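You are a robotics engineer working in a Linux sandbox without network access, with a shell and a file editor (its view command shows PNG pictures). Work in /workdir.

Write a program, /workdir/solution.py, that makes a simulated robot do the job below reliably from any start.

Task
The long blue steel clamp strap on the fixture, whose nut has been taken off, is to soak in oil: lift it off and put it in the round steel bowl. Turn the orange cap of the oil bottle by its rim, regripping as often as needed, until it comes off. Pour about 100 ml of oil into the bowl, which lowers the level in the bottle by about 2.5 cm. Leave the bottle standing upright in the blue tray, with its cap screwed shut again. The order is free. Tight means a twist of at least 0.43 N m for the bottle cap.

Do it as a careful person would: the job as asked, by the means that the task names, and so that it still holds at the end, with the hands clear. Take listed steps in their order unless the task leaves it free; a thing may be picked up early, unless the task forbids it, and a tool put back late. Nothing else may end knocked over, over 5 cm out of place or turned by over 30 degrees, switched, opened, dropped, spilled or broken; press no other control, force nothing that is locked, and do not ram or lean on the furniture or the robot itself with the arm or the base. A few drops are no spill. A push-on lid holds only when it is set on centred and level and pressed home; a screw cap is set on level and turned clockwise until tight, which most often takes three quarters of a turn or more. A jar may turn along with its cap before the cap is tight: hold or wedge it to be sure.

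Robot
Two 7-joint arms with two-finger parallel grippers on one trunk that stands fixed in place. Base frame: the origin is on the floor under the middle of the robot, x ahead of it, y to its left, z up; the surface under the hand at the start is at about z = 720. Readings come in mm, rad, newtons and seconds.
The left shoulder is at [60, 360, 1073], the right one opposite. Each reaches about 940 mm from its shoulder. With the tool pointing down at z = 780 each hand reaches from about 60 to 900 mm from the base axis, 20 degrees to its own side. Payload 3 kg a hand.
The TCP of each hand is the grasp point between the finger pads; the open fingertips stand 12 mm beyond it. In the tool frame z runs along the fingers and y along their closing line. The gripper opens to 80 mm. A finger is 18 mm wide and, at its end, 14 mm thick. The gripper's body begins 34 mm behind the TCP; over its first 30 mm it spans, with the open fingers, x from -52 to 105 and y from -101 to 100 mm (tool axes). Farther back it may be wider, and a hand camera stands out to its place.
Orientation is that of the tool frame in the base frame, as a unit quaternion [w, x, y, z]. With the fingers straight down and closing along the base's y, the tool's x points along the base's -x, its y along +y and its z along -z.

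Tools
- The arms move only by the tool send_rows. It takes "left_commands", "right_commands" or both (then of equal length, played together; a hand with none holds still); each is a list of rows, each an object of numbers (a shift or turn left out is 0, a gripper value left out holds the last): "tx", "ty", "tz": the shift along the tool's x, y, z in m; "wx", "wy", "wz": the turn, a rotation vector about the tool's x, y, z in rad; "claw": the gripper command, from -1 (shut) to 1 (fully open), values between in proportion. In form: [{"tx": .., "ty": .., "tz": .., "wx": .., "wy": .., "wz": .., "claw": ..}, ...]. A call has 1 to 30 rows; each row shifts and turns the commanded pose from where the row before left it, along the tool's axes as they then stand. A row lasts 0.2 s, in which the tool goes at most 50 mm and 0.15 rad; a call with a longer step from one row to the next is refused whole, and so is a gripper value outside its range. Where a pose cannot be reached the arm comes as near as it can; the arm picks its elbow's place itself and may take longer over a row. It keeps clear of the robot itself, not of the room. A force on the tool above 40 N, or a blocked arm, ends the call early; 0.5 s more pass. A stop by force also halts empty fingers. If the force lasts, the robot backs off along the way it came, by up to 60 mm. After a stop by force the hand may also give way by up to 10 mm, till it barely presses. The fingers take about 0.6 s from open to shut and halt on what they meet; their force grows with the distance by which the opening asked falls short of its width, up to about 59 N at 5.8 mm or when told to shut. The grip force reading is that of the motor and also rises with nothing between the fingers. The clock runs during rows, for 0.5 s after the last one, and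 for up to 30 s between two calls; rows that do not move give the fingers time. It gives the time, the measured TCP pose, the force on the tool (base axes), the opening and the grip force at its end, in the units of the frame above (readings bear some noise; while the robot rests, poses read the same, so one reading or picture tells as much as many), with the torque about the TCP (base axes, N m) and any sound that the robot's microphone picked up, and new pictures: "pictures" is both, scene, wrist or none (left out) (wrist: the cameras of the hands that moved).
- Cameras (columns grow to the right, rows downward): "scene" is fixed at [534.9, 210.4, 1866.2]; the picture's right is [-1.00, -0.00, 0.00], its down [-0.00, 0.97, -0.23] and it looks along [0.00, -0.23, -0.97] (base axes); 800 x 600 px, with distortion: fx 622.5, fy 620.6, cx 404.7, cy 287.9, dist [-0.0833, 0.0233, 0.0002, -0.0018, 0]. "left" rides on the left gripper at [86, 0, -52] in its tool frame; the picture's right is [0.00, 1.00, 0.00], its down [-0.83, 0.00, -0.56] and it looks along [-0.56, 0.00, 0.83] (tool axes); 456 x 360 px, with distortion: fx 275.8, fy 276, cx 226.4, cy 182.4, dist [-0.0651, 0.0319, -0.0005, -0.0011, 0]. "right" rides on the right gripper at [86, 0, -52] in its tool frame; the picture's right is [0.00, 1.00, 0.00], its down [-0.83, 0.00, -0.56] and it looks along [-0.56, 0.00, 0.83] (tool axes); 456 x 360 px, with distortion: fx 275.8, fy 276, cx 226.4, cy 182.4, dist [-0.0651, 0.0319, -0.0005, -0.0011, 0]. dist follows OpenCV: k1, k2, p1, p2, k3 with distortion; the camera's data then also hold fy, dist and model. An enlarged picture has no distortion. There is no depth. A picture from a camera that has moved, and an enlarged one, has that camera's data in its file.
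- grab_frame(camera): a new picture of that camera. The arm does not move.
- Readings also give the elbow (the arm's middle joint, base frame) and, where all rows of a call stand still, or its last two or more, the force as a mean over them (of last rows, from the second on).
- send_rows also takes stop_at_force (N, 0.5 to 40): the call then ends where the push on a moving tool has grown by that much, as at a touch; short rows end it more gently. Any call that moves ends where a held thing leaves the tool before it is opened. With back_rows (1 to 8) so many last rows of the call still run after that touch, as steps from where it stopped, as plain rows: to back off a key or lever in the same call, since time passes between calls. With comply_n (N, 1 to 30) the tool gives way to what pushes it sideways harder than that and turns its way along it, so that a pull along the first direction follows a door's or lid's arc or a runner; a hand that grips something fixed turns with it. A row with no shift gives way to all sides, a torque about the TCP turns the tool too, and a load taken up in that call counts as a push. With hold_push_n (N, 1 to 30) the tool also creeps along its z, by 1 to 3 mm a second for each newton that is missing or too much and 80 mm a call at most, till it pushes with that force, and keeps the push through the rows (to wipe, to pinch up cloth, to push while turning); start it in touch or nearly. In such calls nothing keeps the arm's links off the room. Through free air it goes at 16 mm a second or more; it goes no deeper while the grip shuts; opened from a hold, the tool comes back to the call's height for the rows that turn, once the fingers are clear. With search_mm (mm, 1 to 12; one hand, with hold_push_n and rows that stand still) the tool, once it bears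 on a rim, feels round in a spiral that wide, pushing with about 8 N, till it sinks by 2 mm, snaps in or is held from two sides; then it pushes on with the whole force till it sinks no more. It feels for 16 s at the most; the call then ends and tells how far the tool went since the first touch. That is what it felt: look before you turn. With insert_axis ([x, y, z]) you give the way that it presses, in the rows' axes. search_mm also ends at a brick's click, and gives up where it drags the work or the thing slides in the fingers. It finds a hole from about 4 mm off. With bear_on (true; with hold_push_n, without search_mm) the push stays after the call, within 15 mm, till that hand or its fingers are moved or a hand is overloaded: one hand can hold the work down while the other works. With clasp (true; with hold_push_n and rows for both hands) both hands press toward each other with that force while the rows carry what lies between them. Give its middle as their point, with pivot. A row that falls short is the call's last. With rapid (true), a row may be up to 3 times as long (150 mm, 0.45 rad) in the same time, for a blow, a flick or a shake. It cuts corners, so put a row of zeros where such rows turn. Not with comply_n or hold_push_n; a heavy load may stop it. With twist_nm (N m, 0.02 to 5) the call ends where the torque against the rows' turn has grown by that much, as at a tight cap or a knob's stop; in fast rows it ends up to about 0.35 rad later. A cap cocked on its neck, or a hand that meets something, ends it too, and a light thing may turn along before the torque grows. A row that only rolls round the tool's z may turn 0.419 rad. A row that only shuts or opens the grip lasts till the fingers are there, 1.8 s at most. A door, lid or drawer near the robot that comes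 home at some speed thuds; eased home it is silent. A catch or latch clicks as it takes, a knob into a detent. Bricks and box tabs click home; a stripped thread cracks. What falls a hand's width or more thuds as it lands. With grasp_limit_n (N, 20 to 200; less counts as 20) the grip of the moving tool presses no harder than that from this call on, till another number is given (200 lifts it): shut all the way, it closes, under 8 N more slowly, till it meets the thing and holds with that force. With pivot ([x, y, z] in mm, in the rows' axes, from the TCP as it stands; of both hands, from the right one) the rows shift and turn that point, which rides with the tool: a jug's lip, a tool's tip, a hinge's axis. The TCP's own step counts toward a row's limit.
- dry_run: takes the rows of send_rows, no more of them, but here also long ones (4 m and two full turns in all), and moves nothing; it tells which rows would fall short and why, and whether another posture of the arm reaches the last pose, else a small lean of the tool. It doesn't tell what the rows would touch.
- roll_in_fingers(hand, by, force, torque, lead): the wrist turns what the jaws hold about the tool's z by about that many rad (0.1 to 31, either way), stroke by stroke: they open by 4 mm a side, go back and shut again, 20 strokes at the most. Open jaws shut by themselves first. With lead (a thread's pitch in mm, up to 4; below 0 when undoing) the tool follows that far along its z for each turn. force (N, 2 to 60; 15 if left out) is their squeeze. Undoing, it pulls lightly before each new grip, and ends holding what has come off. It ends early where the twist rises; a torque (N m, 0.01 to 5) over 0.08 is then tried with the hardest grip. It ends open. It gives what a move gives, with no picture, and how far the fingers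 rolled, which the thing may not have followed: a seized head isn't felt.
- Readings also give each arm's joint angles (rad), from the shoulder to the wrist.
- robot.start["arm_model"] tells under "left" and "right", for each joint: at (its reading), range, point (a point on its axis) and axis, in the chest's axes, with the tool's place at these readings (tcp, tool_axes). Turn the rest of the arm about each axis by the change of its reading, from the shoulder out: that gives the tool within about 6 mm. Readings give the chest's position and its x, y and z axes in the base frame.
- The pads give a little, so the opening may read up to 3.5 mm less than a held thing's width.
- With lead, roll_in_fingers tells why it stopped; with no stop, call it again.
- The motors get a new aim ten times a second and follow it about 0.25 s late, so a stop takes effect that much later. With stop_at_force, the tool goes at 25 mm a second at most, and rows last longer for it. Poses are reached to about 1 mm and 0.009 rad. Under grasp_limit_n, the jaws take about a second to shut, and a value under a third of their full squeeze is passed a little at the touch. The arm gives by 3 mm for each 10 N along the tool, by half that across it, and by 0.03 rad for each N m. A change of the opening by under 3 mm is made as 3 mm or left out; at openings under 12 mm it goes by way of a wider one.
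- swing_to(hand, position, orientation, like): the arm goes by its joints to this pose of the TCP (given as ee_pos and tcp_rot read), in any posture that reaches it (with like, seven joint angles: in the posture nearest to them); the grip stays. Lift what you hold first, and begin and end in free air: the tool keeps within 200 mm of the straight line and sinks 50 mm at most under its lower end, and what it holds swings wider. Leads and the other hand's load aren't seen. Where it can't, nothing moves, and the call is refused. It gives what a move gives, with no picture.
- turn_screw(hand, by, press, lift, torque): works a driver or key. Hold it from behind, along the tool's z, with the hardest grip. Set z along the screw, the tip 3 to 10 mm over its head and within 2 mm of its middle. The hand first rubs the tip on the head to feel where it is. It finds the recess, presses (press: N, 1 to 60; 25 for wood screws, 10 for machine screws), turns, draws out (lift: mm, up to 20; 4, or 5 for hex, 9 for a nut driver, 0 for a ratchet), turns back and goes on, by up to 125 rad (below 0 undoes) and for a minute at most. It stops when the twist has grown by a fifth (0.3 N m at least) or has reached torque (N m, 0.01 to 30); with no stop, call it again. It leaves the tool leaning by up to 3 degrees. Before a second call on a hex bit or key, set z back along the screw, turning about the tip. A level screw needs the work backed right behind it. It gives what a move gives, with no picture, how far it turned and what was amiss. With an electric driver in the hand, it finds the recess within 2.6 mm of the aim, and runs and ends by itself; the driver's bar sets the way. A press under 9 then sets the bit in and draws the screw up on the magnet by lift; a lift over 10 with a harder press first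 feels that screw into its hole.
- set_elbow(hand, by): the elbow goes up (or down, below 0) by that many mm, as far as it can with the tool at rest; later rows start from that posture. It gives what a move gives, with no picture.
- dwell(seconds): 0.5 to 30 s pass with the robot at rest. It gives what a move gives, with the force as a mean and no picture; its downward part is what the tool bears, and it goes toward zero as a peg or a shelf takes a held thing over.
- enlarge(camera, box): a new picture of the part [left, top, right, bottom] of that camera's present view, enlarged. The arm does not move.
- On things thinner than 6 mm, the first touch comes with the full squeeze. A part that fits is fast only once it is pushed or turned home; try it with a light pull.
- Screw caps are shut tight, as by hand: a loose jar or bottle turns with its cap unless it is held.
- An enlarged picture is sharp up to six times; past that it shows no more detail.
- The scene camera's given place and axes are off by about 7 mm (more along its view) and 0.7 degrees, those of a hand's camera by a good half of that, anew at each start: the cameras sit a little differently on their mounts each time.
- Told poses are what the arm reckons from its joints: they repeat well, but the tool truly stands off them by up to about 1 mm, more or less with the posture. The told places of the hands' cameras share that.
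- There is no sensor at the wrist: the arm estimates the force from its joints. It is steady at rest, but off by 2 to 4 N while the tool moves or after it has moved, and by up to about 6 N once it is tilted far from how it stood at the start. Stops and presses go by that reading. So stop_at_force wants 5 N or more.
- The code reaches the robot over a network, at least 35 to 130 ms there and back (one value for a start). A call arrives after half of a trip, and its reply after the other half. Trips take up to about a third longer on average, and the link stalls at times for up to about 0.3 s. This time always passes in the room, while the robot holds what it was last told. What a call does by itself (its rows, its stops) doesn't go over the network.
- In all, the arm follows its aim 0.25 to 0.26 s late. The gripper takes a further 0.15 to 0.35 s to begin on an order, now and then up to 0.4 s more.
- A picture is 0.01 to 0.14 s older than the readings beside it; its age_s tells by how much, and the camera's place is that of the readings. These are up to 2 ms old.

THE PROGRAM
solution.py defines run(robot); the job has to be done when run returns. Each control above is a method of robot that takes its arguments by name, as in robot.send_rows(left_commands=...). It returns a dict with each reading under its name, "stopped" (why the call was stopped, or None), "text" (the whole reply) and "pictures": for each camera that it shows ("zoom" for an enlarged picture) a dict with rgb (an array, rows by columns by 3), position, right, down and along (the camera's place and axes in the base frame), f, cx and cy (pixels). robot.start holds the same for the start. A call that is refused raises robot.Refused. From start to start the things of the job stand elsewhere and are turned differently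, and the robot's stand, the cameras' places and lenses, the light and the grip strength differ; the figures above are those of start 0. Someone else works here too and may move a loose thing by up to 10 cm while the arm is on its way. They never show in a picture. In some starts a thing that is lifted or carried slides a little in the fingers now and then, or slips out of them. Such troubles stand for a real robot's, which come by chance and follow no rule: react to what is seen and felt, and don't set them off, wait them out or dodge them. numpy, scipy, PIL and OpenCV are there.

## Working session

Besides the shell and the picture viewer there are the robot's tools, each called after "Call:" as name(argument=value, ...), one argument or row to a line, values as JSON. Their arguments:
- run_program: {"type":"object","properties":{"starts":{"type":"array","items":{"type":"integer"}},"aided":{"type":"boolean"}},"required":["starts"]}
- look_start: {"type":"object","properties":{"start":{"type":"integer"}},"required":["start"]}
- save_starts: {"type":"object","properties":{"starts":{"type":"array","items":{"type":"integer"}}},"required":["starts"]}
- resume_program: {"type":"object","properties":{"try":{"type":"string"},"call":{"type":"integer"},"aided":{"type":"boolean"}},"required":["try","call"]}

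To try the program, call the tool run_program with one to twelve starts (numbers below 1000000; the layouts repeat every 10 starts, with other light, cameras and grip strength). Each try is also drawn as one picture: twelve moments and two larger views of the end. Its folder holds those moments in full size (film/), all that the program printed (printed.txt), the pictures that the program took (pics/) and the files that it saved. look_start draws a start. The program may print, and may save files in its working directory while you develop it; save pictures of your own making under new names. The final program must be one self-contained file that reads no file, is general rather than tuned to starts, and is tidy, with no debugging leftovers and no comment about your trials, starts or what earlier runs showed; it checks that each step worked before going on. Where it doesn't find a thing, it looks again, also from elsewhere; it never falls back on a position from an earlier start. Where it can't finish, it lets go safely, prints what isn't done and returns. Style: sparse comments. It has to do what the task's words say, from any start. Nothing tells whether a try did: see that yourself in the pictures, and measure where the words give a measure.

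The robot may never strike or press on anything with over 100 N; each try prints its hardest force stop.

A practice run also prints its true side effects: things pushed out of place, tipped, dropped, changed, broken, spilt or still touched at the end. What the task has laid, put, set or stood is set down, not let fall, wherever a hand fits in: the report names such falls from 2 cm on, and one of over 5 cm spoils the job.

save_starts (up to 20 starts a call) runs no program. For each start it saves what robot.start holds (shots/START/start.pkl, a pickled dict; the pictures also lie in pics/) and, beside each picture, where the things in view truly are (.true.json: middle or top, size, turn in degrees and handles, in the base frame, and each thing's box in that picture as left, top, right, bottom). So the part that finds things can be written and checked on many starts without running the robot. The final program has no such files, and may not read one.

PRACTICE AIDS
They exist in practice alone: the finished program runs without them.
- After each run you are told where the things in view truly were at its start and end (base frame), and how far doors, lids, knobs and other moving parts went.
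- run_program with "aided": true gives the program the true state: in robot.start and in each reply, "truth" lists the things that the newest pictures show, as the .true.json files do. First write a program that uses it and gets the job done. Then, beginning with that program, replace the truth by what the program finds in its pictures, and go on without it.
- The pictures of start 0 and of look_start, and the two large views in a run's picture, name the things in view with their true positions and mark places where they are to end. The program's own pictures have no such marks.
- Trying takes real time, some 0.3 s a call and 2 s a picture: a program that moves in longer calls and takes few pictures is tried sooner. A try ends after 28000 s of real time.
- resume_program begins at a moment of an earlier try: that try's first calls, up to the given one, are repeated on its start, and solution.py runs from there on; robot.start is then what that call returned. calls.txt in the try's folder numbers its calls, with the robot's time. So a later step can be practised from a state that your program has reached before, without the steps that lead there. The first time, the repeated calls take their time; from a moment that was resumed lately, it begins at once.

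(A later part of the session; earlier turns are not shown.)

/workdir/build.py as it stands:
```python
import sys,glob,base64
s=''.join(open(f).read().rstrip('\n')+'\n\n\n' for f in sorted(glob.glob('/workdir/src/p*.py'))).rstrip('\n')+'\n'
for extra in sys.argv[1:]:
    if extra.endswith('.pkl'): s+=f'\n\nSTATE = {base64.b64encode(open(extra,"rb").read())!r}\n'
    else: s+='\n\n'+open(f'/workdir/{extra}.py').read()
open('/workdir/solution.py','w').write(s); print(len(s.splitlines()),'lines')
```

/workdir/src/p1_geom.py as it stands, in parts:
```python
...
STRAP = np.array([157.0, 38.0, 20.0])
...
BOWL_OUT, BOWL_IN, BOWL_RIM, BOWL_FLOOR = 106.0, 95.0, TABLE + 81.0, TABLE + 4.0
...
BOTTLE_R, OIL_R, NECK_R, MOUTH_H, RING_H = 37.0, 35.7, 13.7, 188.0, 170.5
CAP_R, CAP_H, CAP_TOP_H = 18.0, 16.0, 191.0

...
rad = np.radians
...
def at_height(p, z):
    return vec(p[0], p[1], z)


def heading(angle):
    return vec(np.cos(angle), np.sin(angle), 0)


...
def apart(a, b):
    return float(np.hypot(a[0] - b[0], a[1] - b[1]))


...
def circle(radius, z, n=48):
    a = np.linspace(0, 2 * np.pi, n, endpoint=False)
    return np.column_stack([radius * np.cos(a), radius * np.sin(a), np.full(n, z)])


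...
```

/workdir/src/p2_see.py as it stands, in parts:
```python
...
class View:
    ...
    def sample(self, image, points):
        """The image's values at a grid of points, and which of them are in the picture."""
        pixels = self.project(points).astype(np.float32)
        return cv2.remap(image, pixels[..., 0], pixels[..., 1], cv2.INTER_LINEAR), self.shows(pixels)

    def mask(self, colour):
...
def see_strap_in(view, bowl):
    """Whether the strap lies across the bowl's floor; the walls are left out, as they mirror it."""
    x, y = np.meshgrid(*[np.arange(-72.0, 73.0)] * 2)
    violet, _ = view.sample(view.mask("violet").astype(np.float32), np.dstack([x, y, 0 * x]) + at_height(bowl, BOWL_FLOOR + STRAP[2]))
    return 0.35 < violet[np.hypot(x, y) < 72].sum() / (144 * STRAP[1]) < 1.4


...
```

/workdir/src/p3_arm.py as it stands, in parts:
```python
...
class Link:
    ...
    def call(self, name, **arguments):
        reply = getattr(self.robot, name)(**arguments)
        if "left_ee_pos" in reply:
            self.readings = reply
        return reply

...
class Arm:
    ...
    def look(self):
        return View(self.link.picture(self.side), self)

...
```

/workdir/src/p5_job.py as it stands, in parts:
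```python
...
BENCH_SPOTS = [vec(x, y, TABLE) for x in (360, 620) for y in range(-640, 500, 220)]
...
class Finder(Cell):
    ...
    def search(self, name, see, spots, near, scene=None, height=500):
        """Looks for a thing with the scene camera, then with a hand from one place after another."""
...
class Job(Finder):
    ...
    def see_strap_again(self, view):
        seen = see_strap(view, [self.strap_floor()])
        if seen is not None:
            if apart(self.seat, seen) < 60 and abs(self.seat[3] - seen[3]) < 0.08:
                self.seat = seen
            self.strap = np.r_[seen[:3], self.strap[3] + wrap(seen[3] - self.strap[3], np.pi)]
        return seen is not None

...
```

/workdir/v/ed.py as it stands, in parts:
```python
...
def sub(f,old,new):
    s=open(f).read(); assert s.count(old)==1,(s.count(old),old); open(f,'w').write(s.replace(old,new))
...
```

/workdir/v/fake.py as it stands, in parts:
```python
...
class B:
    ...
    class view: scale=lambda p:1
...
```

```bash
cd /workdir && sed -n 1,340p src/p5_job.py
```

```text
# ---------------------------------------------------------------- the job

TRIES = 12
STRAP_GRIP, STRAP_DEPTH = 26.0, 19.5
GRIP_H, GRIP_SHORT, CAP_GRIP_H = 98.0, 5.0, 187.5
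BOTTLE_IN_HAND, SLIDE_LIMITS = vec(-GRIP_H, 0, GRIP_SHORT), vec(18, 7, 7)
DOSE, ML_PER_MM, DRIBBLE, POUR_HEIGHT = 100.0, 4.0, 1.7, BOWL_RIM + 118
BOTTLE_BALLS = np.array([[x, 0, 0, r] for x, r in ((34, 42), (70, 40), (106, 40), (143, 29), (178, 22))], float)
CAP_BALLS = np.array([[0, 0, 4, 20.0]])
HEADINGS, AROUND = rad(np.arange(-30, 215, 15)), rad(np.arange(-180, 180, 20))
BENCH_SPOTS = [vec(x, y, TABLE) for x in (360, 620) for y in range(-640, 500, 220)]
FIXTURE_SPOTS = [vec(860, y, STRAP_SEAT) for y in (120, 330, -90)]


class Finder(Cell):
    """Finds the things and keeps their places up to date."""

    def __init__(self, robot):
        super().__init__(robot)
        self.strap = None
        self.capped, self.bowl_doubted = True, False
        self.calibrated = []

    def search(self, name, see, spots, near, scene=None, height=500):
        """Looks for a thing with the scene camera, then with a hand from one place after another."""
        found = None if self.retries % 4 == 3 else see(scene or View(self.link.picture("scene")))
        for spot in sorted(spots, key=lambda spot: apart(spot, near)):
            if found is not None:
                break
            arm, other = self.left, self.right
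            if spot[1] < -150 and self.right.load is None:
                arm, other = other, arm
            try:
                if other.load is None:
                    self.park(other)
                found = see(self.look_at(arm, spot, height, (0.0, 0.35, 0.7, 1.0)))
            except NoWay:
                continue
        if found is None:
            raise Trouble(f"the {name} was not found")
        return found

    def see_bottle(self, view):
        """The foot of the standing bottle, by its cap or else by the ring on its neck, or None."""
        floor = TABLE if self.bottle is None else self.bottle[2]
        if self.capped:
            sight = see_cap(view, floor + CAP_TOP_H)
            return None if sight is None else at_height(sight[0], floor)
        ring = see_ring(view, self.bottle + RING_H * UP)
        return None if ring is None else at_height(ring, floor)

    def find_bottle(self, scene=None):
        if self.bottle is None:
            self.bottle = self.search("bottle", self.see_bottle, BENCH_SPOTS, vec(350, -50), scene)
        else:
            around = [self.bottle + 90 * heading(angle) for angle in rad([0, 90, 180, 270])]
            self.bottle = self.search("bottle", self.see_bottle, [self.bottle, *around, *BENCH_SPOTS], self.bottle, height=400)

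    def find_bowl(self, scene=None):
        near = vec(380, 150) if self.bowl is None else self.bowl
        self.bowl = self.search("bowl", lambda view: see_bowl(view, vec(400, 50), 480), BENCH_SPOTS, near, scene)

    def find_tray(self, scene=None):
        near = vec(380, -400) if self.tray is None else self.tray
        self.tray = self.search("tray", lambda view: see_tray(view, self.tray), BENCH_SPOTS, near, scene)

    def check_bowl(self, view):
        """Makes sure that the bowl is still there; one that stays hidden after a second look counts as there."""
        seen, score = rate_bowl(view, self.bowl, 130)
        moved = apart(seen, self.bowl) > 12
        if score > (0.33 if moved else 0.15):
            self.bowl, self.bowl_doubted = seen, False
            if moved:
                raise Again("the bowl had been moved")
        elif not self.bowl_doubted:
            self.bowl_doubted = True
            raise Again("the bowl was not where it had been seen")

    def measure_bowl(self, view_of):
        """Sets the bowl's place from a free view of it, and returns that view."""
        for _ in range(3):
            view = view_of()
            seen = see_bowl(view, self.bowl, 140)
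            if seen is not None:
                self.bowl = seen
                return view
            self.find_bowl()
        raise Trouble("the bowl was not seen from close by")

    def calibrate(self, arm):
        """Three views of the cap give its place and how the hand's camera sits."""
        arm.mount_error, blobs = np.zeros(6), []
        for height, side in ((240, -1.1), (165, 0.0), (120, 1.1)):
            sight = see_cap(self.look_at(arm, self.bottle + (CAP_TOP_H - 8) * UP, height, (0.55, 0.3, 0.0), side))
            if sight is None:
                self.find_bottle()
                raise Again("the cap was not seen from close by")
            self.bottle = at_height(sight[0], TABLE)
            blobs.append(sight[1])
        top = calibrate(blobs, self.bottle)
        if max(np.median(abs(blob.gaps(CAP_AND_RING + top))) * blob.view.scale(top) for blob in blobs) > 1.6:
            raise Again("the views of the cap disagree")
        self.bottle = at_height(top, TABLE)
        self.calibrated.append(arm)

    def survey(self):
        if self.seat is None:
            self.park(self.right)
            self.park(self.left)
            scene = View(self.link.picture("scene"))
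            for find in (self.find_bottle, self.find_bowl, self.find_tray):
                find(scene)
            self.seat = self.strap = self.search("strap", see_strap, FIXTURE_SPOTS, FIXTURE_SPOTS[0], scene, 250)
        for arm, other in ((self.right, self.left), (self.left, self.right)):
            if arm not in self.calibrated:
                self.park(other)
                self.calibrate(arm)
        self.measure_bowl(lambda: self.look_at(self.left, self.bowl, 330))


class Job(Finder):
    def __init__(self, robot):
        super().__init__(robot)
        self.foot_in_hand = self.stood_in_hand = BOTTLE_IN_HAND
        self.neck_bias = np.zeros(3)
        self.lifted = False
        self.strap_edge = self.home = self.full = self.last_pour = None
        self.taken = []
        self.held_back, self.reseats_left = 41.0, 3

    # ---- the strap

    def strap_floor(self):
        return STRAP_SEAT if self.strap[2] > STRAP_SEAT - 20 else TABLE

    def strap_grip(self, flip, swivel, lean, offset=np.inf):
        """The hand's pose on the strap once this is swivelled on its stud, at most offset beside where it lies."""
        centre, yaw = self.strap[:3], self.strap[3] + flip
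        lever = STUD_OFFSET + STRAP_GRIP
        side = min(lever * np.sin(swivel), offset)
        place = centre + (STUD_OFFSET - lever * np.cos(swivel)) * heading(yaw) - side * heading(yaw + np.pi / 2)
        return at_height(place, self.strap_floor() + STRAP_DEPTH), tool_down(yaw + swivel + np.pi) @ turn([0, lean, 0])

    def see_strap_again(self, view):
        seen = see_strap(view, [self.strap_floor()])
        if seen is not None:
            if apart(self.seat, seen) < 60 and abs(self.seat[3] - seen[3]) < 0.08:
                self.seat = seen
            self.strap = np.r_[seen[:3], self.strap[3] + wrap(seen[3] - self.strap[3], np.pi)]
        return seen is not None

    def lift_strap(self):
        arm, seated = self.left, self.strap_floor() == STRAP_SEAT
        options = {}
        for flip in (0,) if seated else (0, np.pi):
            for swivel in rad([0, 8, 14, 19, 23, 27, 31] if seated else [0]):
                for lean in rad([17, 26, 32, 38, 44]):
                    (p, R), grip = self.strap_grip(flip, swivel, lean, 8), self.strap_grip(flip, swivel, lean)
                    poses = [(p - 130 * R[:, 2] + 12 * R[:, 0], R), (p, R), grip, (grip[0] + 60 * UP, R)]
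                    options[flip, swivel, lean] = (3 * swivel + 0.5 * lean, poses)
        flip, swivel, lean = self.go(arm, options, "to the strap", ["fixture" if seated else "bench"], opening=80)
        above, before = arm.pose, self.strap
        if self.see_strap_again(arm.look()) and (apart(before, self.strap) > 8 or abs(before[3] - self.strap[3]) > 0.08):
            raise Again("the strap was not where it had been seen")
        (p, R), grip = self.strap_grip(flip, swivel, lean, 8), self.strap_grip(flip, swivel, lean)
        self.strap = None
        arm.move((p - 45 * R[:, 2], R))
        if arm.touch(p, 8) < 3:
            arm.move(grip, step=3.0)
            if abs(arm.set_opening(0) - STRAP[1:]).min() < 5:
                along, up = vec(np.cos(lean), 0, np.sin(lean)), vec(np.sin(lean), 0, -np.cos(lean))
                self.strap_edge = (STRAP_GRIP + STRAP[0] / 2) * along - STRAP_DEPTH * up
                arm.hold(np.array([[*((STRAP_GRIP + s) * along - 9 * up), 22] for s in range(-64, 65, 32)]))
                if not arm.shift((STUD_RISE + 16) * UP, step=5.0):
                    arm.shift(20 * UP - 60 * heading(self.seat[3] + np.pi / 2) * seated, step=15.0)
                    return
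                arm.touch(grip[0], 15)
            arm.release(80)
        arm.move(above, step=15.0)
        raise Again("the strap did not come off")

    def lower_strap(self):
        """The hand is wider than the bowl, so the strap's end goes down first and the strap swings in the fingers."""
        arm, edge = self.left, self.strap_edge

        def least_drop(lean):
            return BOWL_RIM + 2 + 28 * np.sin(lean) - 34 * np.cos(lean) - BOWL_FLOOR

        def stage(yaw, first_lean, last_lean, share):
            first = max((turn([0, first_lean, 0]) @ edge)[2], least_drop(first_lean))
            drop = first + share * (least_drop(last_lean) - first)
            out = 66 + 10 * share - np.sqrt(edge @ edge - drop ** 2)
            R = tool_down(yaw) @ turn([0, first_lean + share * (last_lean - first_lean), 0])
            return at_height(self.bowl, BOWL_FLOOR + drop) - out * heading(yaw), R

        options = {}
        for yaw in AROUND:
            for leans in rad([(0, 0), (9, 0), (18, 0), (26, 0), (18, 8), (26, 14)]):
                p, R = stage(yaw, *leans, 0)
                poses = [(p + 130 * UP, R), (p, R), stage(yaw, *leans, 1)]
                options[(yaw, *leans)] = (leans[0] + 6 * leans[1], poses)
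        choice = self.go(arm, options, "to the bowl", ["bowl", "load"])
        self.check_bowl(arm.look())
        p, R = stage(*choice, 0)
        arm.move((p + 100 * UP, R), (p + 85 * UP, R), step=20.0)
        if arm.touch(at_height(p, max(p[2] - 10, BOWL_FLOOR + least_drop(choice[1]))), 9) > 30:
            arm.move((p + 130 * UP, R))
            raise Again("the strap met something above the bowl's floor")
        arm.set_opening(0, grasp_limit_n=20)
        arm.move(*(stage(*choice, share) for share in (0.35, 0.7, 1.0)), step=3.0, angle=0.03, stop_at_force=28)
        arm.release(62)
        arm.move((p + 150 * UP, R), step=25.0)

    def strap_in_bowl(self):
        return see_strap_in(self.measure_bowl(lambda: self.look_at(self.left, self.bowl, 280)), self.bowl)

    def soak_strap(self):
        if self.bowl_doubted:
            self.park(self.left)
            self.find_bowl()
        if self.left.load is None:
            if self.strap is None:
                self.park(self.left)
                self.strap = self.search("strap", lambda view: see_strap(view, (STRAP_SEAT, TABLE)),
                                         FIXTURE_SPOTS + BENCH_SPOTS, self.seat, height=330)
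                if apart(self.strap, self.bowl) < 60 and self.strap_in_bowl():
                    return
            if not self.see_strap_again(self.look_at(self.left, self.strap, 250, (0.3, 0.6, 0.8))):
                self.strap = None
                raise Again("the strap was not seen from close by")
            self.lift_strap()
        self.lower_strap()
        if not self.strap_in_bowl():
            raise Again("the strap was not seen in the bowl")

    # ---- the bottle

    def hand_at(self, foot, yaw):
        """The right hand's pose that has the held bottle upright with its foot at a place."""
        R = tool_level(yaw)
        return foot - R @ self.foot_in_hand, R

    def measure_hold(self):
        """Finds by the neck's ring where the bottle sits in the right hand; returns the view."""
        arm = self.right
        view, (p, R) = arm.look(), arm.pose
        ring = see_held_ring(view, p)
        if ring is not None:
            self.foot_in_hand = R.T @ (ring - RING_H * UP - p)
            if arm.load is not None:
                arm.load = BOTTLE_BALLS + [*self.foot_in_hand, 0]
        return view

    def held_foot(self, offset=0):
        p, R = self.right.pose
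        return p + R @ (self.foot_in_hand + offset)

    def grip_bottle(self, yaw):
        """Slides the open fingers round the standing bottle and shuts them."""
        arm, self.foot_in_hand = self.right, BOTTLE_IN_HAND
        if arm.touch(self.hand_at(self.bottle, yaw)[0], 7) < 4:
            if -6 < arm.set_opening(0) - 2 * BOTTLE_R < 2:
                arm.hold(BOTTLE_BALLS + [*BOTTLE_IN_HAND, 0])
                return
            arm.release(80)
        self.leave_bottle()
        raise Again("the fingers did not get round the bottle")

    def hold_bottle(self):
        arm = self.right
        if arm.load is not None:
            return
        if self.left.load is None:
            self.park(self.left)
        self.foot_in_hand = BOTTLE_IN_HAND
        options = {}
        for yaw in HEADINGS:
            p, R = self.hand_at(self.bottle, yaw)
            poses = [(p - back * R[:, 2] + up * UP, R) for back, up in ((105, 135), (80, 70), (60, 0), (0, 0))]
            options[yaw] = (0.15 * abs(yaw - np.pi / 2), poses)
        yaw = self.go(arm, options, "to the bottle", ["bottle"], opening=80)
        above, near = options[yaw][1][:2]
        for pose in (above, near):
            seen = None if pose is near and arm.move(near, step=15.0) else self.see_bottle(arm.look())
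            if seen is None or apart(seen, self.bottle) > 10:
                arm.move(above, step=20.0)
                if seen is None:
                    self.park(arm)
                    self.find_bottle()
                else:
                    self.bottle = seen
                raise Again("the bottle was not where it had been seen")
            self.bottle = seen
        p, R = self.hand_at(self.bottle, yaw)
        arm.move((p - 60 * R[:, 2], R), step=15.0)
        self.grip_bottle(yaw)
        self.home = self.bottle

    def lift_bottle(self):
        if not self.lifted:
            self.measure_hold()
            self.stood_in_hand, self.lifted = self.foot_in_hand, True
            self.right.shift(12 * UP, step=4.0)
            self.right.shift(88 * UP, step=10.0)

    def hover_bottle(self, spots, aim):
        """Carries the bottle to above the easiest of some places; returns that place and the hand's heading."""
        self.measure_hold()
        options = {}
        for rank, foot in enumerate(spots):
            for yaw in HEADINGS:
                p, R = self.hand_at(foot, yaw)
                poses = [(p + 100 * UP, R), (p, R), (p - 70 * R[:, 2], R)]
                options[rank, yaw] = (0.4 * rank + 0.1 * abs(yaw - np.pi / 2), poses)
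        rank, yaw = self.go(self.right, options, aim, ["load"])
        return spots[rank], yaw

    def stand_bottle(self, foot, yaw):
        """Lowers the held bottle onto a place and opens the fingers."""
        arm = self.right
        self.measure_hold()
        p, R = self.hand_at(foot, yaw)
        arm.move((p + 45 * UP, R), step=15.0)
        arm.touch(p - 9 * UP, 6)
        self.measure_hold()
        if abs(self.held_foot()[2] - foot[2]) > 5:
            arm.shift(70 * UP, step=15.0)
            self.taken.append(foot)
            raise Again("the bottle met something else than its place")
        arm.release(80)
        self.bottle, self.lifted = foot, False

    def free_spots(self, near, radius):
        """Places on the table, the nearest first, where a thing of that radius can stand."""
        spots = [at_height(near, TABLE) + vec(x, y, 0) for x in (0, 45, 90) for y in range(-225, 226, 45)]
        tray = block(self.tray, self.tray[3], *TRAY[:2], TABLE + 1000)
        spots = [spot for spot in spots if apart(spot, self.bowl) > BOWL_OUT + radius + 8
                 and tray(spot[None] + UP)[0] > radius + 4 and all(apart(spot, taken) > 60 for taken in self.taken)]
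        return sorted(spots, key=lambda spot: apart(spot, near))[:6]
```

```bash
cd /workdir && sed -n 341,680p src/p5_job.py; cat dev.py
```

```text
    def rest_bottle(self):
        """Stands the lifted bottle on the table and takes a fresh hold of it."""
        if self.lifted:
            foot, yaw = self.hover_bottle(self.free_spots(self.home, BOTTLE_R), "to the table")
            self.stand_bottle(foot, yaw)
            self.measure_hold()
            self.bottle = at_height(self.held_foot(self.neck_bias), TABLE)
            self.grip_bottle(yaw)
        self.hold_bottle()

    def check_slide(self):
        if (abs(self.foot_in_hand - self.stood_in_hand) > SLIDE_LIMITS).any():
            self.rest_bottle()
            raise Again("the bottle keeps sliding in the fingers")

    def leave_bottle(self):
        arm = self.right
        back = -arm.pose[1][:, 2]
        arm.shift(70 * back, step=12.0)
        arm.shift(20 * back + 140 * UP, step=25.0)

    def after_slip(self, arm):
        """Frees a hand that has lost its hold, setting down what it may still have caught."""
        (p, R), arm.slipped = arm.pose, False
        if arm is self.right:
            if arm.opening > 15 and p[2] > TABLE + RING_H:
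                arm.touch(at_height(p, TABLE + RING_H - 10), 6)
            self.bottle, self.lifted = at_height(p + GRIP_SHORT * R[:, 2], TABLE), False
        arm.release(80)
        arm.wait(2)
        arm.shift(-80 * R[:, 2], step=12.0)
        arm.shift(60 * UP, step=20.0)
        if arm is self.left and not (self.capped or self.lifted):
            self.capped = see_cap_on(self.look_at(arm, self.bottle + CAP_TOP_H * UP, 200), self.bottle)

    # ---- the cap

    def over_neck(self):
        """Brings the left hand over the held bottle, with its fingers clear of the other hand's camera."""
        side, p = bearing(self.right.pose[1][:, 2]), self.bottle + CAP_GRIP_H * UP
        options = {}
        for yaw in (side, side + np.pi):
            for swing in (0, 0.4, -0.4, 0.8, -0.8):
                R = tool_down(yaw + swing)
                options[yaw + swing] = (0.3 * abs(swing), [(p + 55 * UP, R), (p + 15 * UP, R)])
        return tool_down(self.go(self.left, options, "to the cap", ["arm"], rolling=True))

    def grip_cap(self):
        """Sets the open left fingers round the cap."""
        arm = self.left
        if abs(arm.opening - 52) > 4:
            arm.set_opening(52)
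        R = self.over_neck()
        sight = see_cap(arm.look(), self.bottle[2] + CAP_TOP_H)
        if sight is None:
            raise Again("the cap was not seen on the held bottle")
        self.bottle = at_height(sight[0], self.bottle[2])
        p = self.bottle + CAP_GRIP_H * UP
        arm.move((p + 30 * UP, R), step=15.0)
        if arm.touch(p, 8) > 3:
            arm.move((p + 55 * UP, R), step=15.0)
            raise Again("the fingers did not get round the cap")

    def roll_cap(self, by, force, torque):
        reply = self.link.call("roll_in_fingers", hand="left", by=by, force=force, torque=torque, lead=np.sign(by) * 3.0)
        return reply["stopped"] or "", reply["fingers rolled"]

    def unscrew(self):
        arm = self.left
        self.grip_cap()
        if "come off" not in self.roll_cap(-20.0, 40.0, 1.5)[0]:
            arm.release(52)
            arm.shift(55 * UP, step=15.0)
            raise Again("the cap did not come off")
        self.capped = False
        arm.set_opening(0, grasp_limit_n=40)
        arm.hold(CAP_BALLS)
        arm.shift(12 * UP, step=3.0)
        arm.shift(45 * UP, step=10.0)
        self.measure_hold()
        self.neck_bias = np.clip(self.right.pose[1].T @ at_height(self.bottle - self.held_foot(), 0), -4, 4)

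    def see_loose_cap(self, view):
        sight = see_cap(view, TABLE + CAP_H, CAP_ALONE, but_at=self.bottle + RING_H * UP)
        return None if sight is None else sight[0]

    def fetch_cap(self):
        """Picks the cap up from the table."""
        arm = self.left
        self.park(self.right)
        self.park(arm)
        top = self.search("cap", self.see_loose_cap, BENCH_SPOTS, self.home)
        for _ in range(2):
            options = {yaw: (0, [(top + 90 * UP, tool_down(yaw)), (top, tool_down(yaw))]) for yaw in AROUND}
            R = tool_down(self.go(arm, options, "to the cap", ["bench"], opening=56))
            top = self.see_loose_cap(arm.look())
            if top is None:
                raise Again("the cap was not seen from close by")
        arm.move((top + 35 * UP, R), step=15.0)
        if arm.touch(top - 2 * UP, 8) < 3 and abs(arm.set_opening(0, grasp_limit_n=40) - 2 * CAP_R) < 4:
            arm.hold(CAP_BALLS)
        else:
            arm.release(56)
        arm.shift(90 * UP, step=15.0)
        self.park(arm)
        if arm.load is None:
            raise Again("the cap could not be picked up")

    def seat_cap(self):
        """Sets the held cap over the neck and runs it down lightly."""
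        arm = self.left
        self.measure_hold()
        self.bottle = at_height(self.held_foot(self.neck_bias), self.bottle[2])
        R = self.over_neck()
        top = see_part(arm.look(), CAP_ALONE, arm.pose[0] + (CAP_TOP_H - CAP_GRIP_H) * UP, [1, 1, 5])
        arm.check_hold()
        p = self.bottle + CAP_GRIP_H * UP if top is None else self.bottle + CAP_TOP_H * UP - (top - arm.pose[0])
        arm.move((p + 28 * UP, R), step=10.0)
        if 7.5 < arm.touch(p, 8) < 17:
            arm.send([{}] * 5, hold_push_n=8, search_mm=6)
        if arm.pose[0][2] > p[2] + 7.5:
            arm.shift(45 * UP, step=10.0)
            raise Again("the cap did not go over the neck")
        arm.load, self.capped = None, True
        self.roll_cap(12.0, 30.0, 0.2)
        arm.release(52)
        arm.shift(50 * UP, step=15.0)

    def cap_is_home(self):
        view = self.measure_hold()
        return see_cap_gap(view, self.held_foot() + RING_H * UP) < 6.3

    def close_bottle(self):
        arm = self.left
        if not self.capped and arm.load is None:
            self.empty_right_hand()
            self.fetch_cap()
        self.rest_bottle()
        if not self.capped:
            self.seat_cap()
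        if self.reseats_left and not self.cap_is_home():
            self.reseats_left -= 1
            self.unscrew()
            raise Again("the cap's thread did not take")
        for _ in range(3):
            self.grip_cap()
            stopped, rolled = self.roll_cap(12.0, 59.0, 0.7)
            arm.release(52)
            arm.shift(55 * UP, step=15.0)
            if "twist" in stopped and rolled < 1 and self.cap_is_home():
                return
        raise Trouble("the cap does not get tight")

    # ---- pouring

    def view_bowl(self):
        """A view of the bowl from the side that the pouring hand leaves free."""
        side = rad(70) - bearing(self.left.model.shoulder - self.bowl)
        return self.look_at(self.left, self.bowl, 260, (0.77, 0.65), side, 70)

    def to_bowl(self):
        """Carries the bottle to where its lip tips over the bowl's middle; returns the pose and the way to roll."""
        self.measure_hold()
        self.check_slide()
        arm, (q, Q) = self.right, self.left.pose
        reach = MOUTH_H + self.foot_in_hand[0]
        rim = self.bowl + circle(BOWL_IN, 0, 20)
        sight_lines = np.linspace(rim, q + Q @ self.left.camera_place, 14)
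        balls, options = np.vstack([HAND_BALLS, arm.load]), {}
        for yaw in HEADINGS:
            for sign in (-1, 1):
                R = tool_level(yaw)
                p = at_height(self.bowl, POUR_HEIGHT) - sign * reach * R[:, 1] - GRIP_SHORT * R[:, 2]
                tipped = R @ turn([0, 0, sign * rad(80)])
                hand = crowd(np.column_stack([balls[:, :3] @ tipped.T + p, balls[:, 3]]))
                hidden = np.any([hand(points) < 0 for points in sight_lines], axis=0).mean()
                cost = 0.1 * abs(wrap(yaw - bearing(arm.pose[1][:, 2]))) + 2 * max(hidden - 0.45, 0)
                options[yaw, sign] = (cost, [(p + 40 * UP, R), (p, tipped), (p, R @ turn([0, 0, sign * rad(100)]))])
        yaw, sign = self.go(arm, options, "to the bowl")
        return options[yaw, sign][1][0], sign

    def tip(self, upright, sign, volume, wanted):
        """Tips the bottle just so far that the flow dies down once the wanted amount has run out."""
        arm, p, R = self.right, at_height(upright[0], POUR_HEIGHT), upright[1]
        kept = max(volume - wanted - self.held_back - DRIBBLE * np.sqrt(wanted), 15)
        ready, pouring = ((p, R @ turn([0, 0, sign * tilt_keeping(v)])) for v in (volume + 70, kept))
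        try:
            if arm.move(ready, angle=0.09):
                raise Again("the bottle met something over the bowl")
            self.check_bowl(self.left.look())
            self.last_pour = volume, kept
            arm.move(pouring, angle=0.035)
            arm.wait(7.5)
        finally:
            arm.move(ready, upright, angle=0.08)

    def oil_left(self):
        """Millilitres in the held bottle; learns from the last pour how much oil the lip holds back."""
        self.right.wait(2)
        levels = []
        for _ in range(2):
            view = self.measure_hold()
            # The bottle may lean in the fingers: its ring then moves, but hardly its wall at the oil's level.
            levels.append(see_level(view, self.held_foot((self.stood_in_hand - self.foot_in_hand) * [0, 1, 1])))
        self.check_slide()
        if None in levels or abs(levels[0] - levels[1]) > 1.5:
            self.rest_bottle()
            raise Again("the oil's level could not be read")
        volume = ML_PER_MM * (np.mean(levels) - 3)
        if self.last_pour:
            (before, kept), self.last_pour = self.last_pour, None
            if before - volume > 3:
                self.held_back = max(volume - kept - DRIBBLE * np.sqrt(before - volume), 0)
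            else:
                self.held_back += 15
        return volume

    def pour(self):
        if self.capped:
            self.hold_bottle()
            self.unscrew()
        if self.lifted:
            self.hover_bottle(self.free_spots(self.home, BOTTLE_R), "aside")
        self.measure_bowl(self.view_bowl)
        self.hold_bottle()
        self.lift_bottle()
        upright, sign = self.to_bowl()
        for _ in range(8):
            volume = self.oil_left()
            self.full = self.full or volume
            wanted = DOSE - (self.full - volume)
            if wanted < 6:
                return
            self.tip(upright, sign, volume, wanted * (0.7 if wanted > 50 else 1.0))
        raise Trouble(f"only {DOSE - wanted:.0f} ml ran out")

    # ---- putting away

    def view_tray(self):
        return self.look_at(self.left, self.tray, 400, (0.55, 0.7, 0.85, 1.0), -0.3)

    def bottle_in_tray(self):
        view = self.look_at(self.right, at_height(self.tray, TABLE + 100), 330)
        tray, bottle = see_tray(view, self.tray), self.see_bottle(view)
        if tray is None or bottle is None:
            self.park(self.right)
            self.find_tray()
            self.find_bottle()
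        else:
            self.tray, self.bottle = tray, bottle
        offset = (self.bottle - self.tray[:3]) @ turn(self.tray[3] * UP)
        return (abs(offset[:2]) < TRAY[:2] / 2 - BOTTLE_R + 6).all()

    def put_away(self):
        self.hold_bottle()
        self.park(self.left)
        self.lift_bottle()
        _, yaw = self.hover_bottle([at_height(self.tray, TRAY_FLOOR)], "to the tray")
        before, seen = self.tray, see_tray(self.view_tray(), self.tray)
        if seen is None:
            self.hover_bottle(self.free_spots(self.home, BOTTLE_R), "aside")
            self.find_tray(self.view_tray())
            raise Again("the tray was not where it had been seen")
        self.tray = seen
        if apart(seen, before) > 35:
            raise Again("the tray was not where it had been seen")
        self.stand_bottle(at_height(self.tray, TRAY_FLOOR), yaw)
        self.leave_bottle()
        self.park(self.left)
        if not self.bottle_in_tray():
            raise Again("the bottle was not seen in the tray")

    # ---- the whole

    def persist(self, step):
        for self.retries in range(TRIES):
            try:
                for arm in (self.left, self.right):
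                    if arm.slipped:
                        self.after_slip(arm)
                return step()
            except Again:
                if self.retries == TRIES - 1:
                    raise

    def attempt(self, aim, step):
        try:
            self.persist(step)
            return True
        except (Trouble, self.link.robot.Refused) as trouble:
            print(f"Not done: {aim}, as {trouble}.")
            return False

    def empty_left_hand(self):
        """Sets what the left hand still holds down on the table."""
        arm = self.left
        if arm.load is None:
            return
        options = {}
        for rank, spot in enumerate(self.free_spots(self.bowl + vec(60, 0, 0), 90)):
            for yaw in AROUND:
                R = tool_down(yaw)
                options[rank, yaw] = (0.1 * rank, [(spot + 150 * UP, R), (spot + 13 * UP, R)])
        spot = options[self.go(arm, options, "to the table", ["bench", "load"])][1][1][0]
        arm.touch(spot, 8)
        arm.release(62)
        arm.shift(120 * UP, step=20.0)

    def empty_right_hand(self):
        if self.right.load is not None:
            if self.lifted:
                self.stand_bottle(*self.hover_bottle(self.free_spots(self.home, BOTTLE_R), "to the table"))
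            self.right.release(80)
            self.leave_bottle()

    def work(self):
        if self.attempt("any of the job", self.survey):
            for aim, step in (("laying the strap in the bowl", self.soak_strap),
                              ("freeing the left hand", self.empty_left_hand),
                              ("pouring the oil", self.pour),
                              ("screwing the cap shut", self.close_bottle),
                              ("freeing the left hand", self.empty_left_hand),
                              ("standing the bottle in the tray", self.put_away),
                              ("freeing the right hand", self.empty_right_hand)):
                self.attempt(aim, step)
        for arm in (self.left, self.right):
            if arm.load is None:
                self.attempt(f"taking the {arm.side} hand clear", lambda: self.park(arm))


def run(robot):
    Job(robot).work()
import sys, traceback
np.set_printoptions(precision=1, suppress=True, linewidth=200)
_log = open("log.txt", "w")
_truth, _n = {}, [0]
def log(*a): print(*a, file=_log, flush=True)
def _where():
    names = [f.name for f in traceback.extract_stack() if hasattr(Job, f.name) and f.name not in ("work", "__init__", "persist", "attempt")]
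    return ">".join(names)
def _note(reply):
    for t in reply.get("truth") or []:
        if "centre" not in t or t["centre"][0] > 1030: continue
        now = np.r_[t["centre"], t.get("yaw", 0) * 0, t.get("tilt", 0)]
        old = _truth.get(t["name"])
        if old is None and t["name"] in ("long stop strap", "rinse bowl", "way oil bottle", "bottle cap", "hardware tray") or old is not None and abs(now - old).max() > 1.9:
            log("      TRUE", t["name"].split()[-1], [int(c) for c in t["centre"]], t.get("yaw"), t.get("tilt"))
            _truth[t["name"]] = now
        _truth.setdefault(t["name"], now)
_call = Link.call
def _logged(self, name, **k):
    if not _n[0]: _note(self.readings)
    _n[0] += 1
    r = _call(self, name, **k)
    side = k.get("hand") or ("left" if "left_commands" in k else "right")
    if name == "grab_frame": log(_n[0], _where(), "PIC", k["camera"])
    else:
        extra = {a: b for a, b in r.items() if not a.startswith(("left", "right", "chest", "stopped in")) and a not in ("t", "text", "pictures", "truth") and b}
        log(_n[0], "%.0f" % r["t"], _where(), name[:4], side[0], r[side + "_ee_pos"], "o", r[side + "_opening"], "F", [round(f) for f in r[side + "_force"]], extra or "", "q7 %.2f" % r["left_joint angles"][6] if name[:4] == "roll" else "")
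    _note(r)
    return r
Link.call = _logged
def _wrap(name):
    f = globals()[name]
    def g(*a, **k):
        out = f(*a, **k)
        log("     ", name, (out[0], round(out[1], 2)) if name == 'rate_bowl' else out[0] if isinstance(out, tuple) else out if name not in ("see_strap", "see_tray") or out is None else out * [1, 1, 1, 57.3])
        return out
    globals()[name] = g
for _name in [n for n in list(globals()) if n.startswith("see_") and n not in ("see_box", "see_bowl")] + ["calibrate", "rate_bowl"]: _wrap(_name)
_tip = Job.tip
def _tipped(self, *a):
    log("      tip", [round(float(x), 3) for x in a if np.isscalar(x)], "foot", self.foot_in_hand, "back %.0f" % self.held_back)
    return _tip(self, *a)
Job.tip = _tipped
_init = Trouble.__init__
def _raised(self, *a):
    Exception.__init__(self, *a); log("!!", _n[0], type(self).__name__, *a)
Trouble.__init__ = _raised
import pickle
_persist = Job.persist
def _saved(self, step):
    state = {k: v for k, v in self.__dict__.items() if k not in ("link", "left", "right", "calibrated")}
    arms = {a.side: ({k: v for k, v in a.__dict__.items() if k not in ("link", "model")}, a.model.__dict__) for a in (self.left, self.right)}
    pickle.dump((state, arms), open(f"state_{_n[0]}_{step.__name__.strip('<>')}.pkl", "wb"))
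    return _persist(self, step)
if not globals().get("NO_STATE"): Job.persist = _saved
def resumed(robot, blob):
    import base64
    state, arms = pickle.loads(base64.b64decode(blob))
    job = Job.__new__(Job); job.link = Link(robot); job.retries = 0; job.__dict__.update(state)
    for side, (a, m) in arms.items():
        arm = Arm.__new__(Arm); arm.slipped = False; arm.__dict__.update(a); arm.link = job.link; arm.model = Model.__new__(Model); arm.model.__dict__.update(m); setattr(job, side, arm)
    job.calibrated = [job.left, job.right]
    return job
_run = run
def run(robot):
    try: _run(robot)
    except Exception:
        log(traceback.format_exc()); raise
```

```bash
cd /workdir && python3 build.py && awk 'length>120{print FILENAME": "FNR": "length}' src/*.py; python3 - <<'E'
import ast,re,collections
s=open('/workdir/solution.py').read()
t=ast.parse(s)
names=set()
for n in ast.walk(t):
    if isinstance(n,(ast.FunctionDef,ast.ClassDef)): names.add(n.name)
for n in t.body:
    if isinstance(n,ast.Assign):
        for x in ast.walk(n.targets[0]):
            if isinstance(x,ast.Name): names.add(x.id)
for n in ast.walk(t):
    if isinstance(n,ast.Attribute) and isinstance(n.ctx,ast.Store): names.add(n.attr)
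for nm in sorted(names):
    c=len(re.findall(r'\b'+nm+r'\b',s))
    if c<2: print('unused',nm)
E
python3 -m pyflakes solution.py 2>&1 | head; cat v/sum.sh; cat v/ed.py
```

```text
1508 lines
src/p2_see.py: 180: 134
src/p5_job.py: 57: 127
src/p5_job.py: 163: 121
src/p5_job.py: 405: 121
python3.13: No module named pyflakes
#!/bin/bash
# sum.sh prefix : exceptions, levels, rolls per run
for d in /workdir/runs/$1_start*; do r=$(basename $d); echo "== $r lv: $(grep see_level $d/log.txt | awk '{printf "%.1f ", $2}') rolls: $(grep -o "fingers rolled': [-0-9.]*" $d/log.txt | awk '{printf "%.2f ", $3}')"; grep '!!' $d/log.txt | grep -v 'strap was not where' | cut -c1-110 | uniq -f2 -c; grep -A20 Traceback $d/log.txt | tail -4; done
G,S,A,P,J=['/workdir/src/'+f for f in ('p1_geom.py','p2_see.py','p3_arm.py','p4_plan.py','p5_job.py')]
def sub(f,old,new):
    s=open(f).read(); assert s.count(old)==1,(s.count(old),old); open(f,'w').write(s.replace(old,new))
def cut(f,a,b,new):
    s=open(f).read(); i=s.index(a); j=s.index(b,i) if b else len(s); open(f,'w').write(s[:i]+new+s[j:])
```

```bash
cd /workdir && cp -r src src_pre_tidy && python3 - <<'E'
import sys; sys.path.insert(0,'v')
from ed import *
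sub(S,'''    violet, _ = view.sample(view.mask("violet").astype(np.float32), np.dstack([x, y, 0 * x]) + at_height(bowl, BOWL_FLOOR + STRAP[2]))
''','''    grid = np.dstack([x, y, 0 * x]) + at_height(bowl, BOWL_FLOOR + STRAP[2])
    violet, _ = view.sample(view.mask("violet").astype(np.float32), grid)
''')
sub(J,'''            around = [self.bottle + 90 * heading(angle) for angle in rad([0, 90, 180, 270])]
            self.bottle = self.search("bottle", self.see_bottle, [self.bottle, *around, *BENCH_SPOTS], self.bottle, height=400)
''','''            spots = [self.bottle, *(self.bottle + circle(90, 0, 4)), *BENCH_SPOTS]
            self.bottle = self.search("bottle", self.see_bottle, spots, self.bottle, height=400)
''')
sub(J,'''        above, before = arm.pose, self.strap
        if self.see_strap_again(arm.look()) and (apart(before, self.strap) > 8 or abs(before[3] - self.strap[3]) > 0.08):
''','''        above, before = arm.pose, self.strap
        self.see_strap_again(arm.look())
        if apart(before, self.strap) > 8 or abs(before[3] - self.strap[3]) > 0.08:
''')
sub(J,'''        reply = self.link.call("roll_in_fingers", hand="left", by=by, force=force, torque=torque, lead=np.sign(by) * 3.0)
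''','''        lead = float(np.copysign(CAP_PITCH, by))
        reply = self.link.call("roll_in_fingers", hand="left", by=by, force=force, torque=torque, lead=lead)
''')
sub(G,'CAP_R, CAP_H, CAP_TOP_H = 18.0, 16.0, 191.0','CAP_R, CAP_H, CAP_TOP_H, CAP_PITCH = 18.0, 16.0, 191.0, 3.0')
E
python3 build.py && awk 'length>120{print FILENAME": "FNR": "length}' src/*.py; timeout 550 python3 v/fake.py 0 10 2>&1 | tail -30
```

```text
1511 lines
0 ok bot [404. -33.] bowl [426. 147.] tray [ 340. -175.] calls 79 rows 741 pics 42 slack 0.21 13s | [ 0.  0. 26.] ; [-60.   0.   0.] ; pour 105/-1 cost 0.00
1 ok bot [308. -84.] bowl [302. 174.] tray [ 304. -245.] calls 79 rows 750 pics 42 slack 0.20 16s | [ 0.  0. 26.] ; [-40.  18.   8.] ; pour 105/-1 cost 0.05
3 ok bot [ 366. -226.] bowl [311.   8.] tray [ 361. -627.] calls 79 rows 769 pics 42 slack 0.18 12s | [ 0.  0. 32.] ; [-40.   0.   0.] ; pour 90/-1 cost 0.00
2 ok bot [421.  41.] bowl [482. 356.] tray [ 394. -267.] calls 78 rows 766 pics 42 slack 0.21 15s | [ 0. 19. 44.] ; [0. 0. 0.] ; pour 90/1 cost 0.00
5 ok bot [346. -95.] bowl [388. 211.] tray [ 407. -336.] calls 78 rows 764 pics 42 slack 0.10 13s | [ 0.  0. 38.] ; [-20.   0.   0.] ; l:lower_strap 0.25/0.77 az-20 el-90 ; pour 105/-1 cost 0.00
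4 ok bot [253.  98.] bowl [461. 163.] tray [ 411. -406.] calls 79 rows 787 pics 42 slack 0.10 14s | [ 0.  0. 32.] ; [-60.   0.   0.] ; pour 105/-1 cost 0.00
6 ok bot [ 299. -250.] bowl [343.  35.] tray [ 287. -673.] calls 78 rows 783 pics 42 slack 0.21 12s | [ 0.  0. 26.] ; [-20.   0.   0.] ; pour 105/-1 cost 0.00
7 ok bot [ 457. -127.] bowl [382. 255.] tray [ 396. -382.] calls 78 rows 763 pics 42 slack 0.07 12s | [ 0.  0. 38.] ; [20.  9.  0.] ; l:lower_strap 0.18/0.86 az-160 el-81 ; pour 90/1 cost 0.00
9 ok bot [ 321. -121.] bowl [322. 109.] tray [ 351. -352.] calls 79 rows 769 pics 42 slack 0.11 13s | [ 0.  0. 26.] ; [-40.   0.   0.] ; l:lower_strap 0.17/0.73 az-40 el-90 ; pour 135/-1 cost 0.00
   SHORT left [322.8 256.9 803.2] [ 0.3  0.2 -0.   3.  -0.5  0.   0.1]
8 ok bot [249. -17.] bowl [307. 270.] tray [ 280. -254.] calls 79 rows 789 pics 42 slack 0.00 14s | [ 0.  0. 32.] ; [-40.  26.   0.] ; l:lower_strap 0.18/1.03 az140 el-64 ; pour 120/-1 cost 0.00
```

```bash
cd /workdir && python3 build.py dev && python3 -c "import ast;ast.parse(open('solution.py').read())"
```

```text
1581 lines
```

Call:
run_program(
  starts=[1010,1011,1012,1013,1014,1015,1016,1017,1018,1019],
  aided=false,
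)

```text
start 1010: the program ran to its end; ended at 353 s after 145 calls; force stops 0; side effects: none; picture: runs/027_start1010/film.png
truly, at the start (base frame, mm): long stop strap middle [839.0, 120.0, 950.0], turned -79.0 degrees; rinse bowl middle [426.0, 147.0, 760.0], turned 173.0 degrees; way oil bottle middle [404.0, -33.0, 814.0], turned 90.0 degrees; nut tray top [340.0, -175.0, 724.0], turned -34.0 degrees; bottle cap middle [404.0, -33.0, 903.0], turned 90.0 degrees; front left clamp stud middle [845.0, 88.0, 948.0], turned -79.0 degrees
truly, at the end (base frame, mm): long stop strap middle [423.0, 150.0, 734.0], turned 140.0 degrees; rinse bowl middle [426.0, 147.0, 760.0], turned 173.0 degrees; way oil bottle middle [338.0, -176.0, 818.0], turned 91.0 degrees; nut tray top [340.0, -175.0, 724.0], turned -34.0 degrees

start 1011: the program ran to its end; ended at 315 s after 130 calls; force stops 0; side effects: none; picture: runs/027_start1011/film.png
truly, at the start (base frame, mm): long stop strap middle [839.0, 120.0, 950.0], turned -79.0 degrees; rinse bowl middle [302.0, 174.0, 760.0], turned 22.0 degrees; way oil bottle middle [308.0, -84.0, 814.0], turned 53.0 degrees; nut tray top [304.0, -245.0, 724.0], turned -86.0 degrees; bottle cap middle [308.0, -84.0, 903.0], turned 53.0 degrees; front left clamp stud middle [845.0, 88.0, 948.0], turned -79.0 degrees; ball-nose milling tool middle [675.0, 154.0, 750.0], turned 8.0 degrees
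truly, at the end (base frame, mm): rinse bowl middle [302.0, 174.0, 760.0], turned 22.0 degrees; way oil bottle middle [305.0, -256.0, 818.0], turned 41.0 degrees; nut tray top [304.0, -245.0, 724.0], turned -86.0 degrees; bottle cap middle [305.0, -256.0, 907.0], turned -51.0 degrees

start 1012: the program ran to its end; ended at 342 s after 137 calls; force stops 0; side effects: none; picture: runs/027_start1012/film.png
truly, at the start (base frame, mm): long stop strap middle [939.0, 270.0, 950.0], turned -79.0 degrees; rinse bowl middle [482.0, 356.0, 760.0], turned 121.0 degrees; way oil bottle middle [421.0, 41.0, 814.0], turned -163.0 degrees; nut tray top [394.0, -267.0, 724.0], turned 155.0 degrees; bottle cap middle [421.0, 41.0, 903.0], turned -163.0 degrees; chip brush middle [673.0, -20.0, 728.0], turned -98.0 degrees
truly, at the end (base frame, mm): long stop strap middle [479.0, 355.0, 734.0], turned -180.0 degrees; rinse bowl middle [481.0, 356.0, 760.0], turned 121.0 degrees; way oil bottle middle [397.0, -276.0, 818.0], turned 171.0 degrees; nut tray top [394.0, -267.0, 724.0], turned 155.0 degrees; bottle cap middle [397.0, -276.0, 907.0], turned 91.0 degrees

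start 1013: the program ran to its end; ended at 334 s after 137 calls; force stops 0; side effects: none; picture: runs/027_start1013/film.png
truly, at the start (base frame, mm): long stop strap middle [839.0, 20.0, 950.0], turned -79.0 degrees; rinse bowl middle [311.0, 8.0, 760.0], turned 173.0 degrees; way oil bottle middle [366.0, -226.0, 814.0], turned 68.0 degrees; nut tray top [361.0, -627.0, 724.0], turned 176.0 degrees; bottle cap middle [366.0, -226.0, 903.0], turned 68.0 degrees; aluminium test block middle [580.0, 420.0, 740.0], turned -85.0 degrees
truly, at the end (base frame, mm): long stop strap middle [309.0, 8.0, 734.0], turned 120.0 degrees; rinse bowl middle [311.0, 8.0, 760.0], turned 173.0 degrees; way oil bottle middle [360.0, -631.0, 818.0], turned 69.0 degrees; nut tray top [361.0, -627.0, 724.0], turned 176.0 degrees; bottle cap middle [360.0, -631.0, 907.0], turned -25.0 degrees; hardware tray middle [361.0, -627.0, 735.0], turned 176.0 degrees

start 1014: the program ran to its end; ended at 327 s after 130 calls; force stops 0; side effects: none; picture: runs/027_start1014/film.png
truly, at the start (base frame, mm): long stop strap middle [839.0, 120.0, 950.0], turned -79.0 degrees; rinse bowl middle [461.0, 163.0, 760.0], turned 71.0 degrees; way oil bottle middle [253.0, 98.0, 814.0], turned -133.0 degrees; nut tray top [411.0, -406.0, 724.0], turned 108.0 degrees; front left clamp stud middle [845.0, 88.0, 948.0], turned -79.0 degrees; tyre mould segment middle [1019.0, -132.0, 1006.0], turned -79.0 degrees; bottle cap middle [253.0, 98.0, 903.0], turned -133.0 degrees; chip brush middle [557.0, -170.0, 728.0], turned -98.0 degrees
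truly, at the end (base frame, mm): long stop strap middle [458.0, 166.0, 734.0], turned 140.0 degrees; rinse bowl middle [461.0, 163.0, 760.0], turned 71.0 degrees; way oil bottle middle [412.0, -409.0, 818.0], turned -148.0 degrees; nut tray top [411.0, -406.0, 724.0], turned 108.0 degrees; bottle cap middle [412.0, -409.0, 908.0], turned 123.0 degrees

start 1015: the program ran to its end; ended at 379 s after 152 calls; force stops 0; side effects: chip brush was pushed out of place; picture: runs/027_start1015/film.png
truly, at the start (base frame, mm): long stop strap middle [839.0, 20.0, 950.0], turned -79.0 degrees; rinse bowl middle [388.0, 211.0, 760.0], turned 25.0 degrees; way oil bottle middle [346.0, -95.0, 814.0], turned 155.0 degrees; nut tray top [407.0, -336.0, 724.0], turned 22.0 degrees; bottle cap middle [346.0, -95.0, 903.0], turned 155.0 degrees; spanner middle [560.0, -180.0, 725.0], turned -78.0 degrees
truly, at the end (base frame, mm): rinse bowl middle [389.0, 210.0, 760.0], turned 25.0 degrees; way oil bottle middle [408.0, -341.0, 818.0], turned 135.0 degrees; nut tray top [407.0, -336.0, 724.0], turned 22.0 degrees; bottle cap middle [408.0, -341.0, 907.0], turned 51.0 degrees

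start 1016: the program ran to its end; ended at 327 s after 129 calls; force stops 0; side effects: none; picture: runs/027_start1016/film.png
truly, at the start (base frame, mm): long stop strap middle [839.0, 70.0, 950.0], turned -79.0 degrees; rinse bowl middle [343.0, 35.0, 760.0], turned -146.0 degrees; way oil bottle middle [299.0, -250.0, 814.0], turned 143.0 degrees; nut tray top [287.0, -673.0, 724.0], turned 154.0 degrees; bottle cap middle [299.0, -250.0, 903.0], turned 143.0 degrees; aluminium test block middle [580.0, 470.0, 740.0], turned -85.0 degrees
truly, at the end (base frame, mm): rinse bowl middle [343.0, 35.0, 760.0], turned -146.0 degrees; way oil bottle middle [288.0, -671.0, 818.0], turned 130.0 degrees; nut tray top [287.0, -673.0, 724.0], turned 154.0 degrees; bottle cap middle [288.0, -671.0, 907.0], turned 39.0 degrees; hardware tray middle [287.0, -673.0, 735.0], turned 154.0 degrees

start 1017: the program ran to its end; ended at 319 s after 132 calls; force stops 0; side effects: none; picture: runs/027_start1017/film.png
truly, at the start (base frame, mm): long stop strap middle [839.0, 20.0, 950.0], turned -79.0 degrees; rinse bowl middle [382.0, 255.0, 760.0], turned -148.0 degrees; way oil bottle middle [457.0, -127.0, 814.0], turned -11.0 degrees; nut tray top [396.0, -382.0, 724.0], turned 157.0 degrees; bottle cap middle [457.0, -127.0, 903.0], turned -11.0 degrees
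truly, at the end (base frame, mm): rinse bowl middle [382.0, 255.0, 760.0], turned -148.0 degrees; way oil bottle middle [396.0, -386.0, 818.0], turned -14.0 degrees; nut tray top [396.0, -382.0, 724.0], turned 157.0 degrees; bottle cap middle [396.0, -386.0, 907.0], turned 30.0 degrees

start 1018: the program ran to its end; ended at 319 s after 130 calls; force stops 0; side effects: none; picture: runs/027_start1018/film.png
truly, at the start (base frame, mm): long stop strap middle [839.0, 70.0, 950.0], turned -79.0 degrees; rinse bowl middle [307.0, 270.0, 760.0], turned -19.0 degrees; way oil bottle middle [249.0, -17.0, 814.0], turned -162.0 degrees; nut tray top [280.0, -254.0, 724.0], turned 179.0 degrees; bottle cap middle [249.0, -17.0, 903.0], turned -162.0 degrees; chip brush middle [566.0, -220.0, 728.0], turned -98.0 degrees; front left clamp stud middle [845.0, 38.0, 948.0], turned -79.0 degrees; spanner middle [427.0, -200.0, 725.0], turned -78.0 degrees
truly, at the end (base frame, mm): rinse bowl middle [307.0, 270.0, 760.0], turned -19.0 degrees; way oil bottle middle [282.0, -257.0, 818.0], turned -165.0 degrees; nut tray top [280.0, -254.0, 724.0], turned 179.0 degrees; bottle cap middle [281.0, -257.0, 907.0], turned 86.0 degrees

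start 1019: the program ran to its end; ended at 335 s after 137 calls; force stops 0; side effects: none; picture: runs/027_start1019/film.png
truly, at the start (base frame, mm): long stop strap middle [839.0, 120.0, 950.0], turned -79.0 degrees; rinse bowl middle [322.0, 109.0, 760.0], turned 170.0 degrees; way oil bottle middle [321.0, -121.0, 814.0], turned 31.0 degrees; nut tray top [351.0, -352.0, 724.0], turned -140.0 degrees; bottle cap middle [321.0, -121.0, 903.0], turned 31.0 degrees; front left clamp stud middle [845.0, 88.0, 948.0], turned -79.0 degrees
truly, at the end (base frame, mm): rinse bowl middle [322.0, 109.0, 760.0], turned 170.0 degrees; way oil bottle middle [353.0, -355.0, 818.0], turned 16.0 degrees; nut tray top [351.0, -352.0, 724.0], turned -140.0 degrees; bottle cap middle [353.0, -355.0, 907.0], turned -78.0 degrees
```

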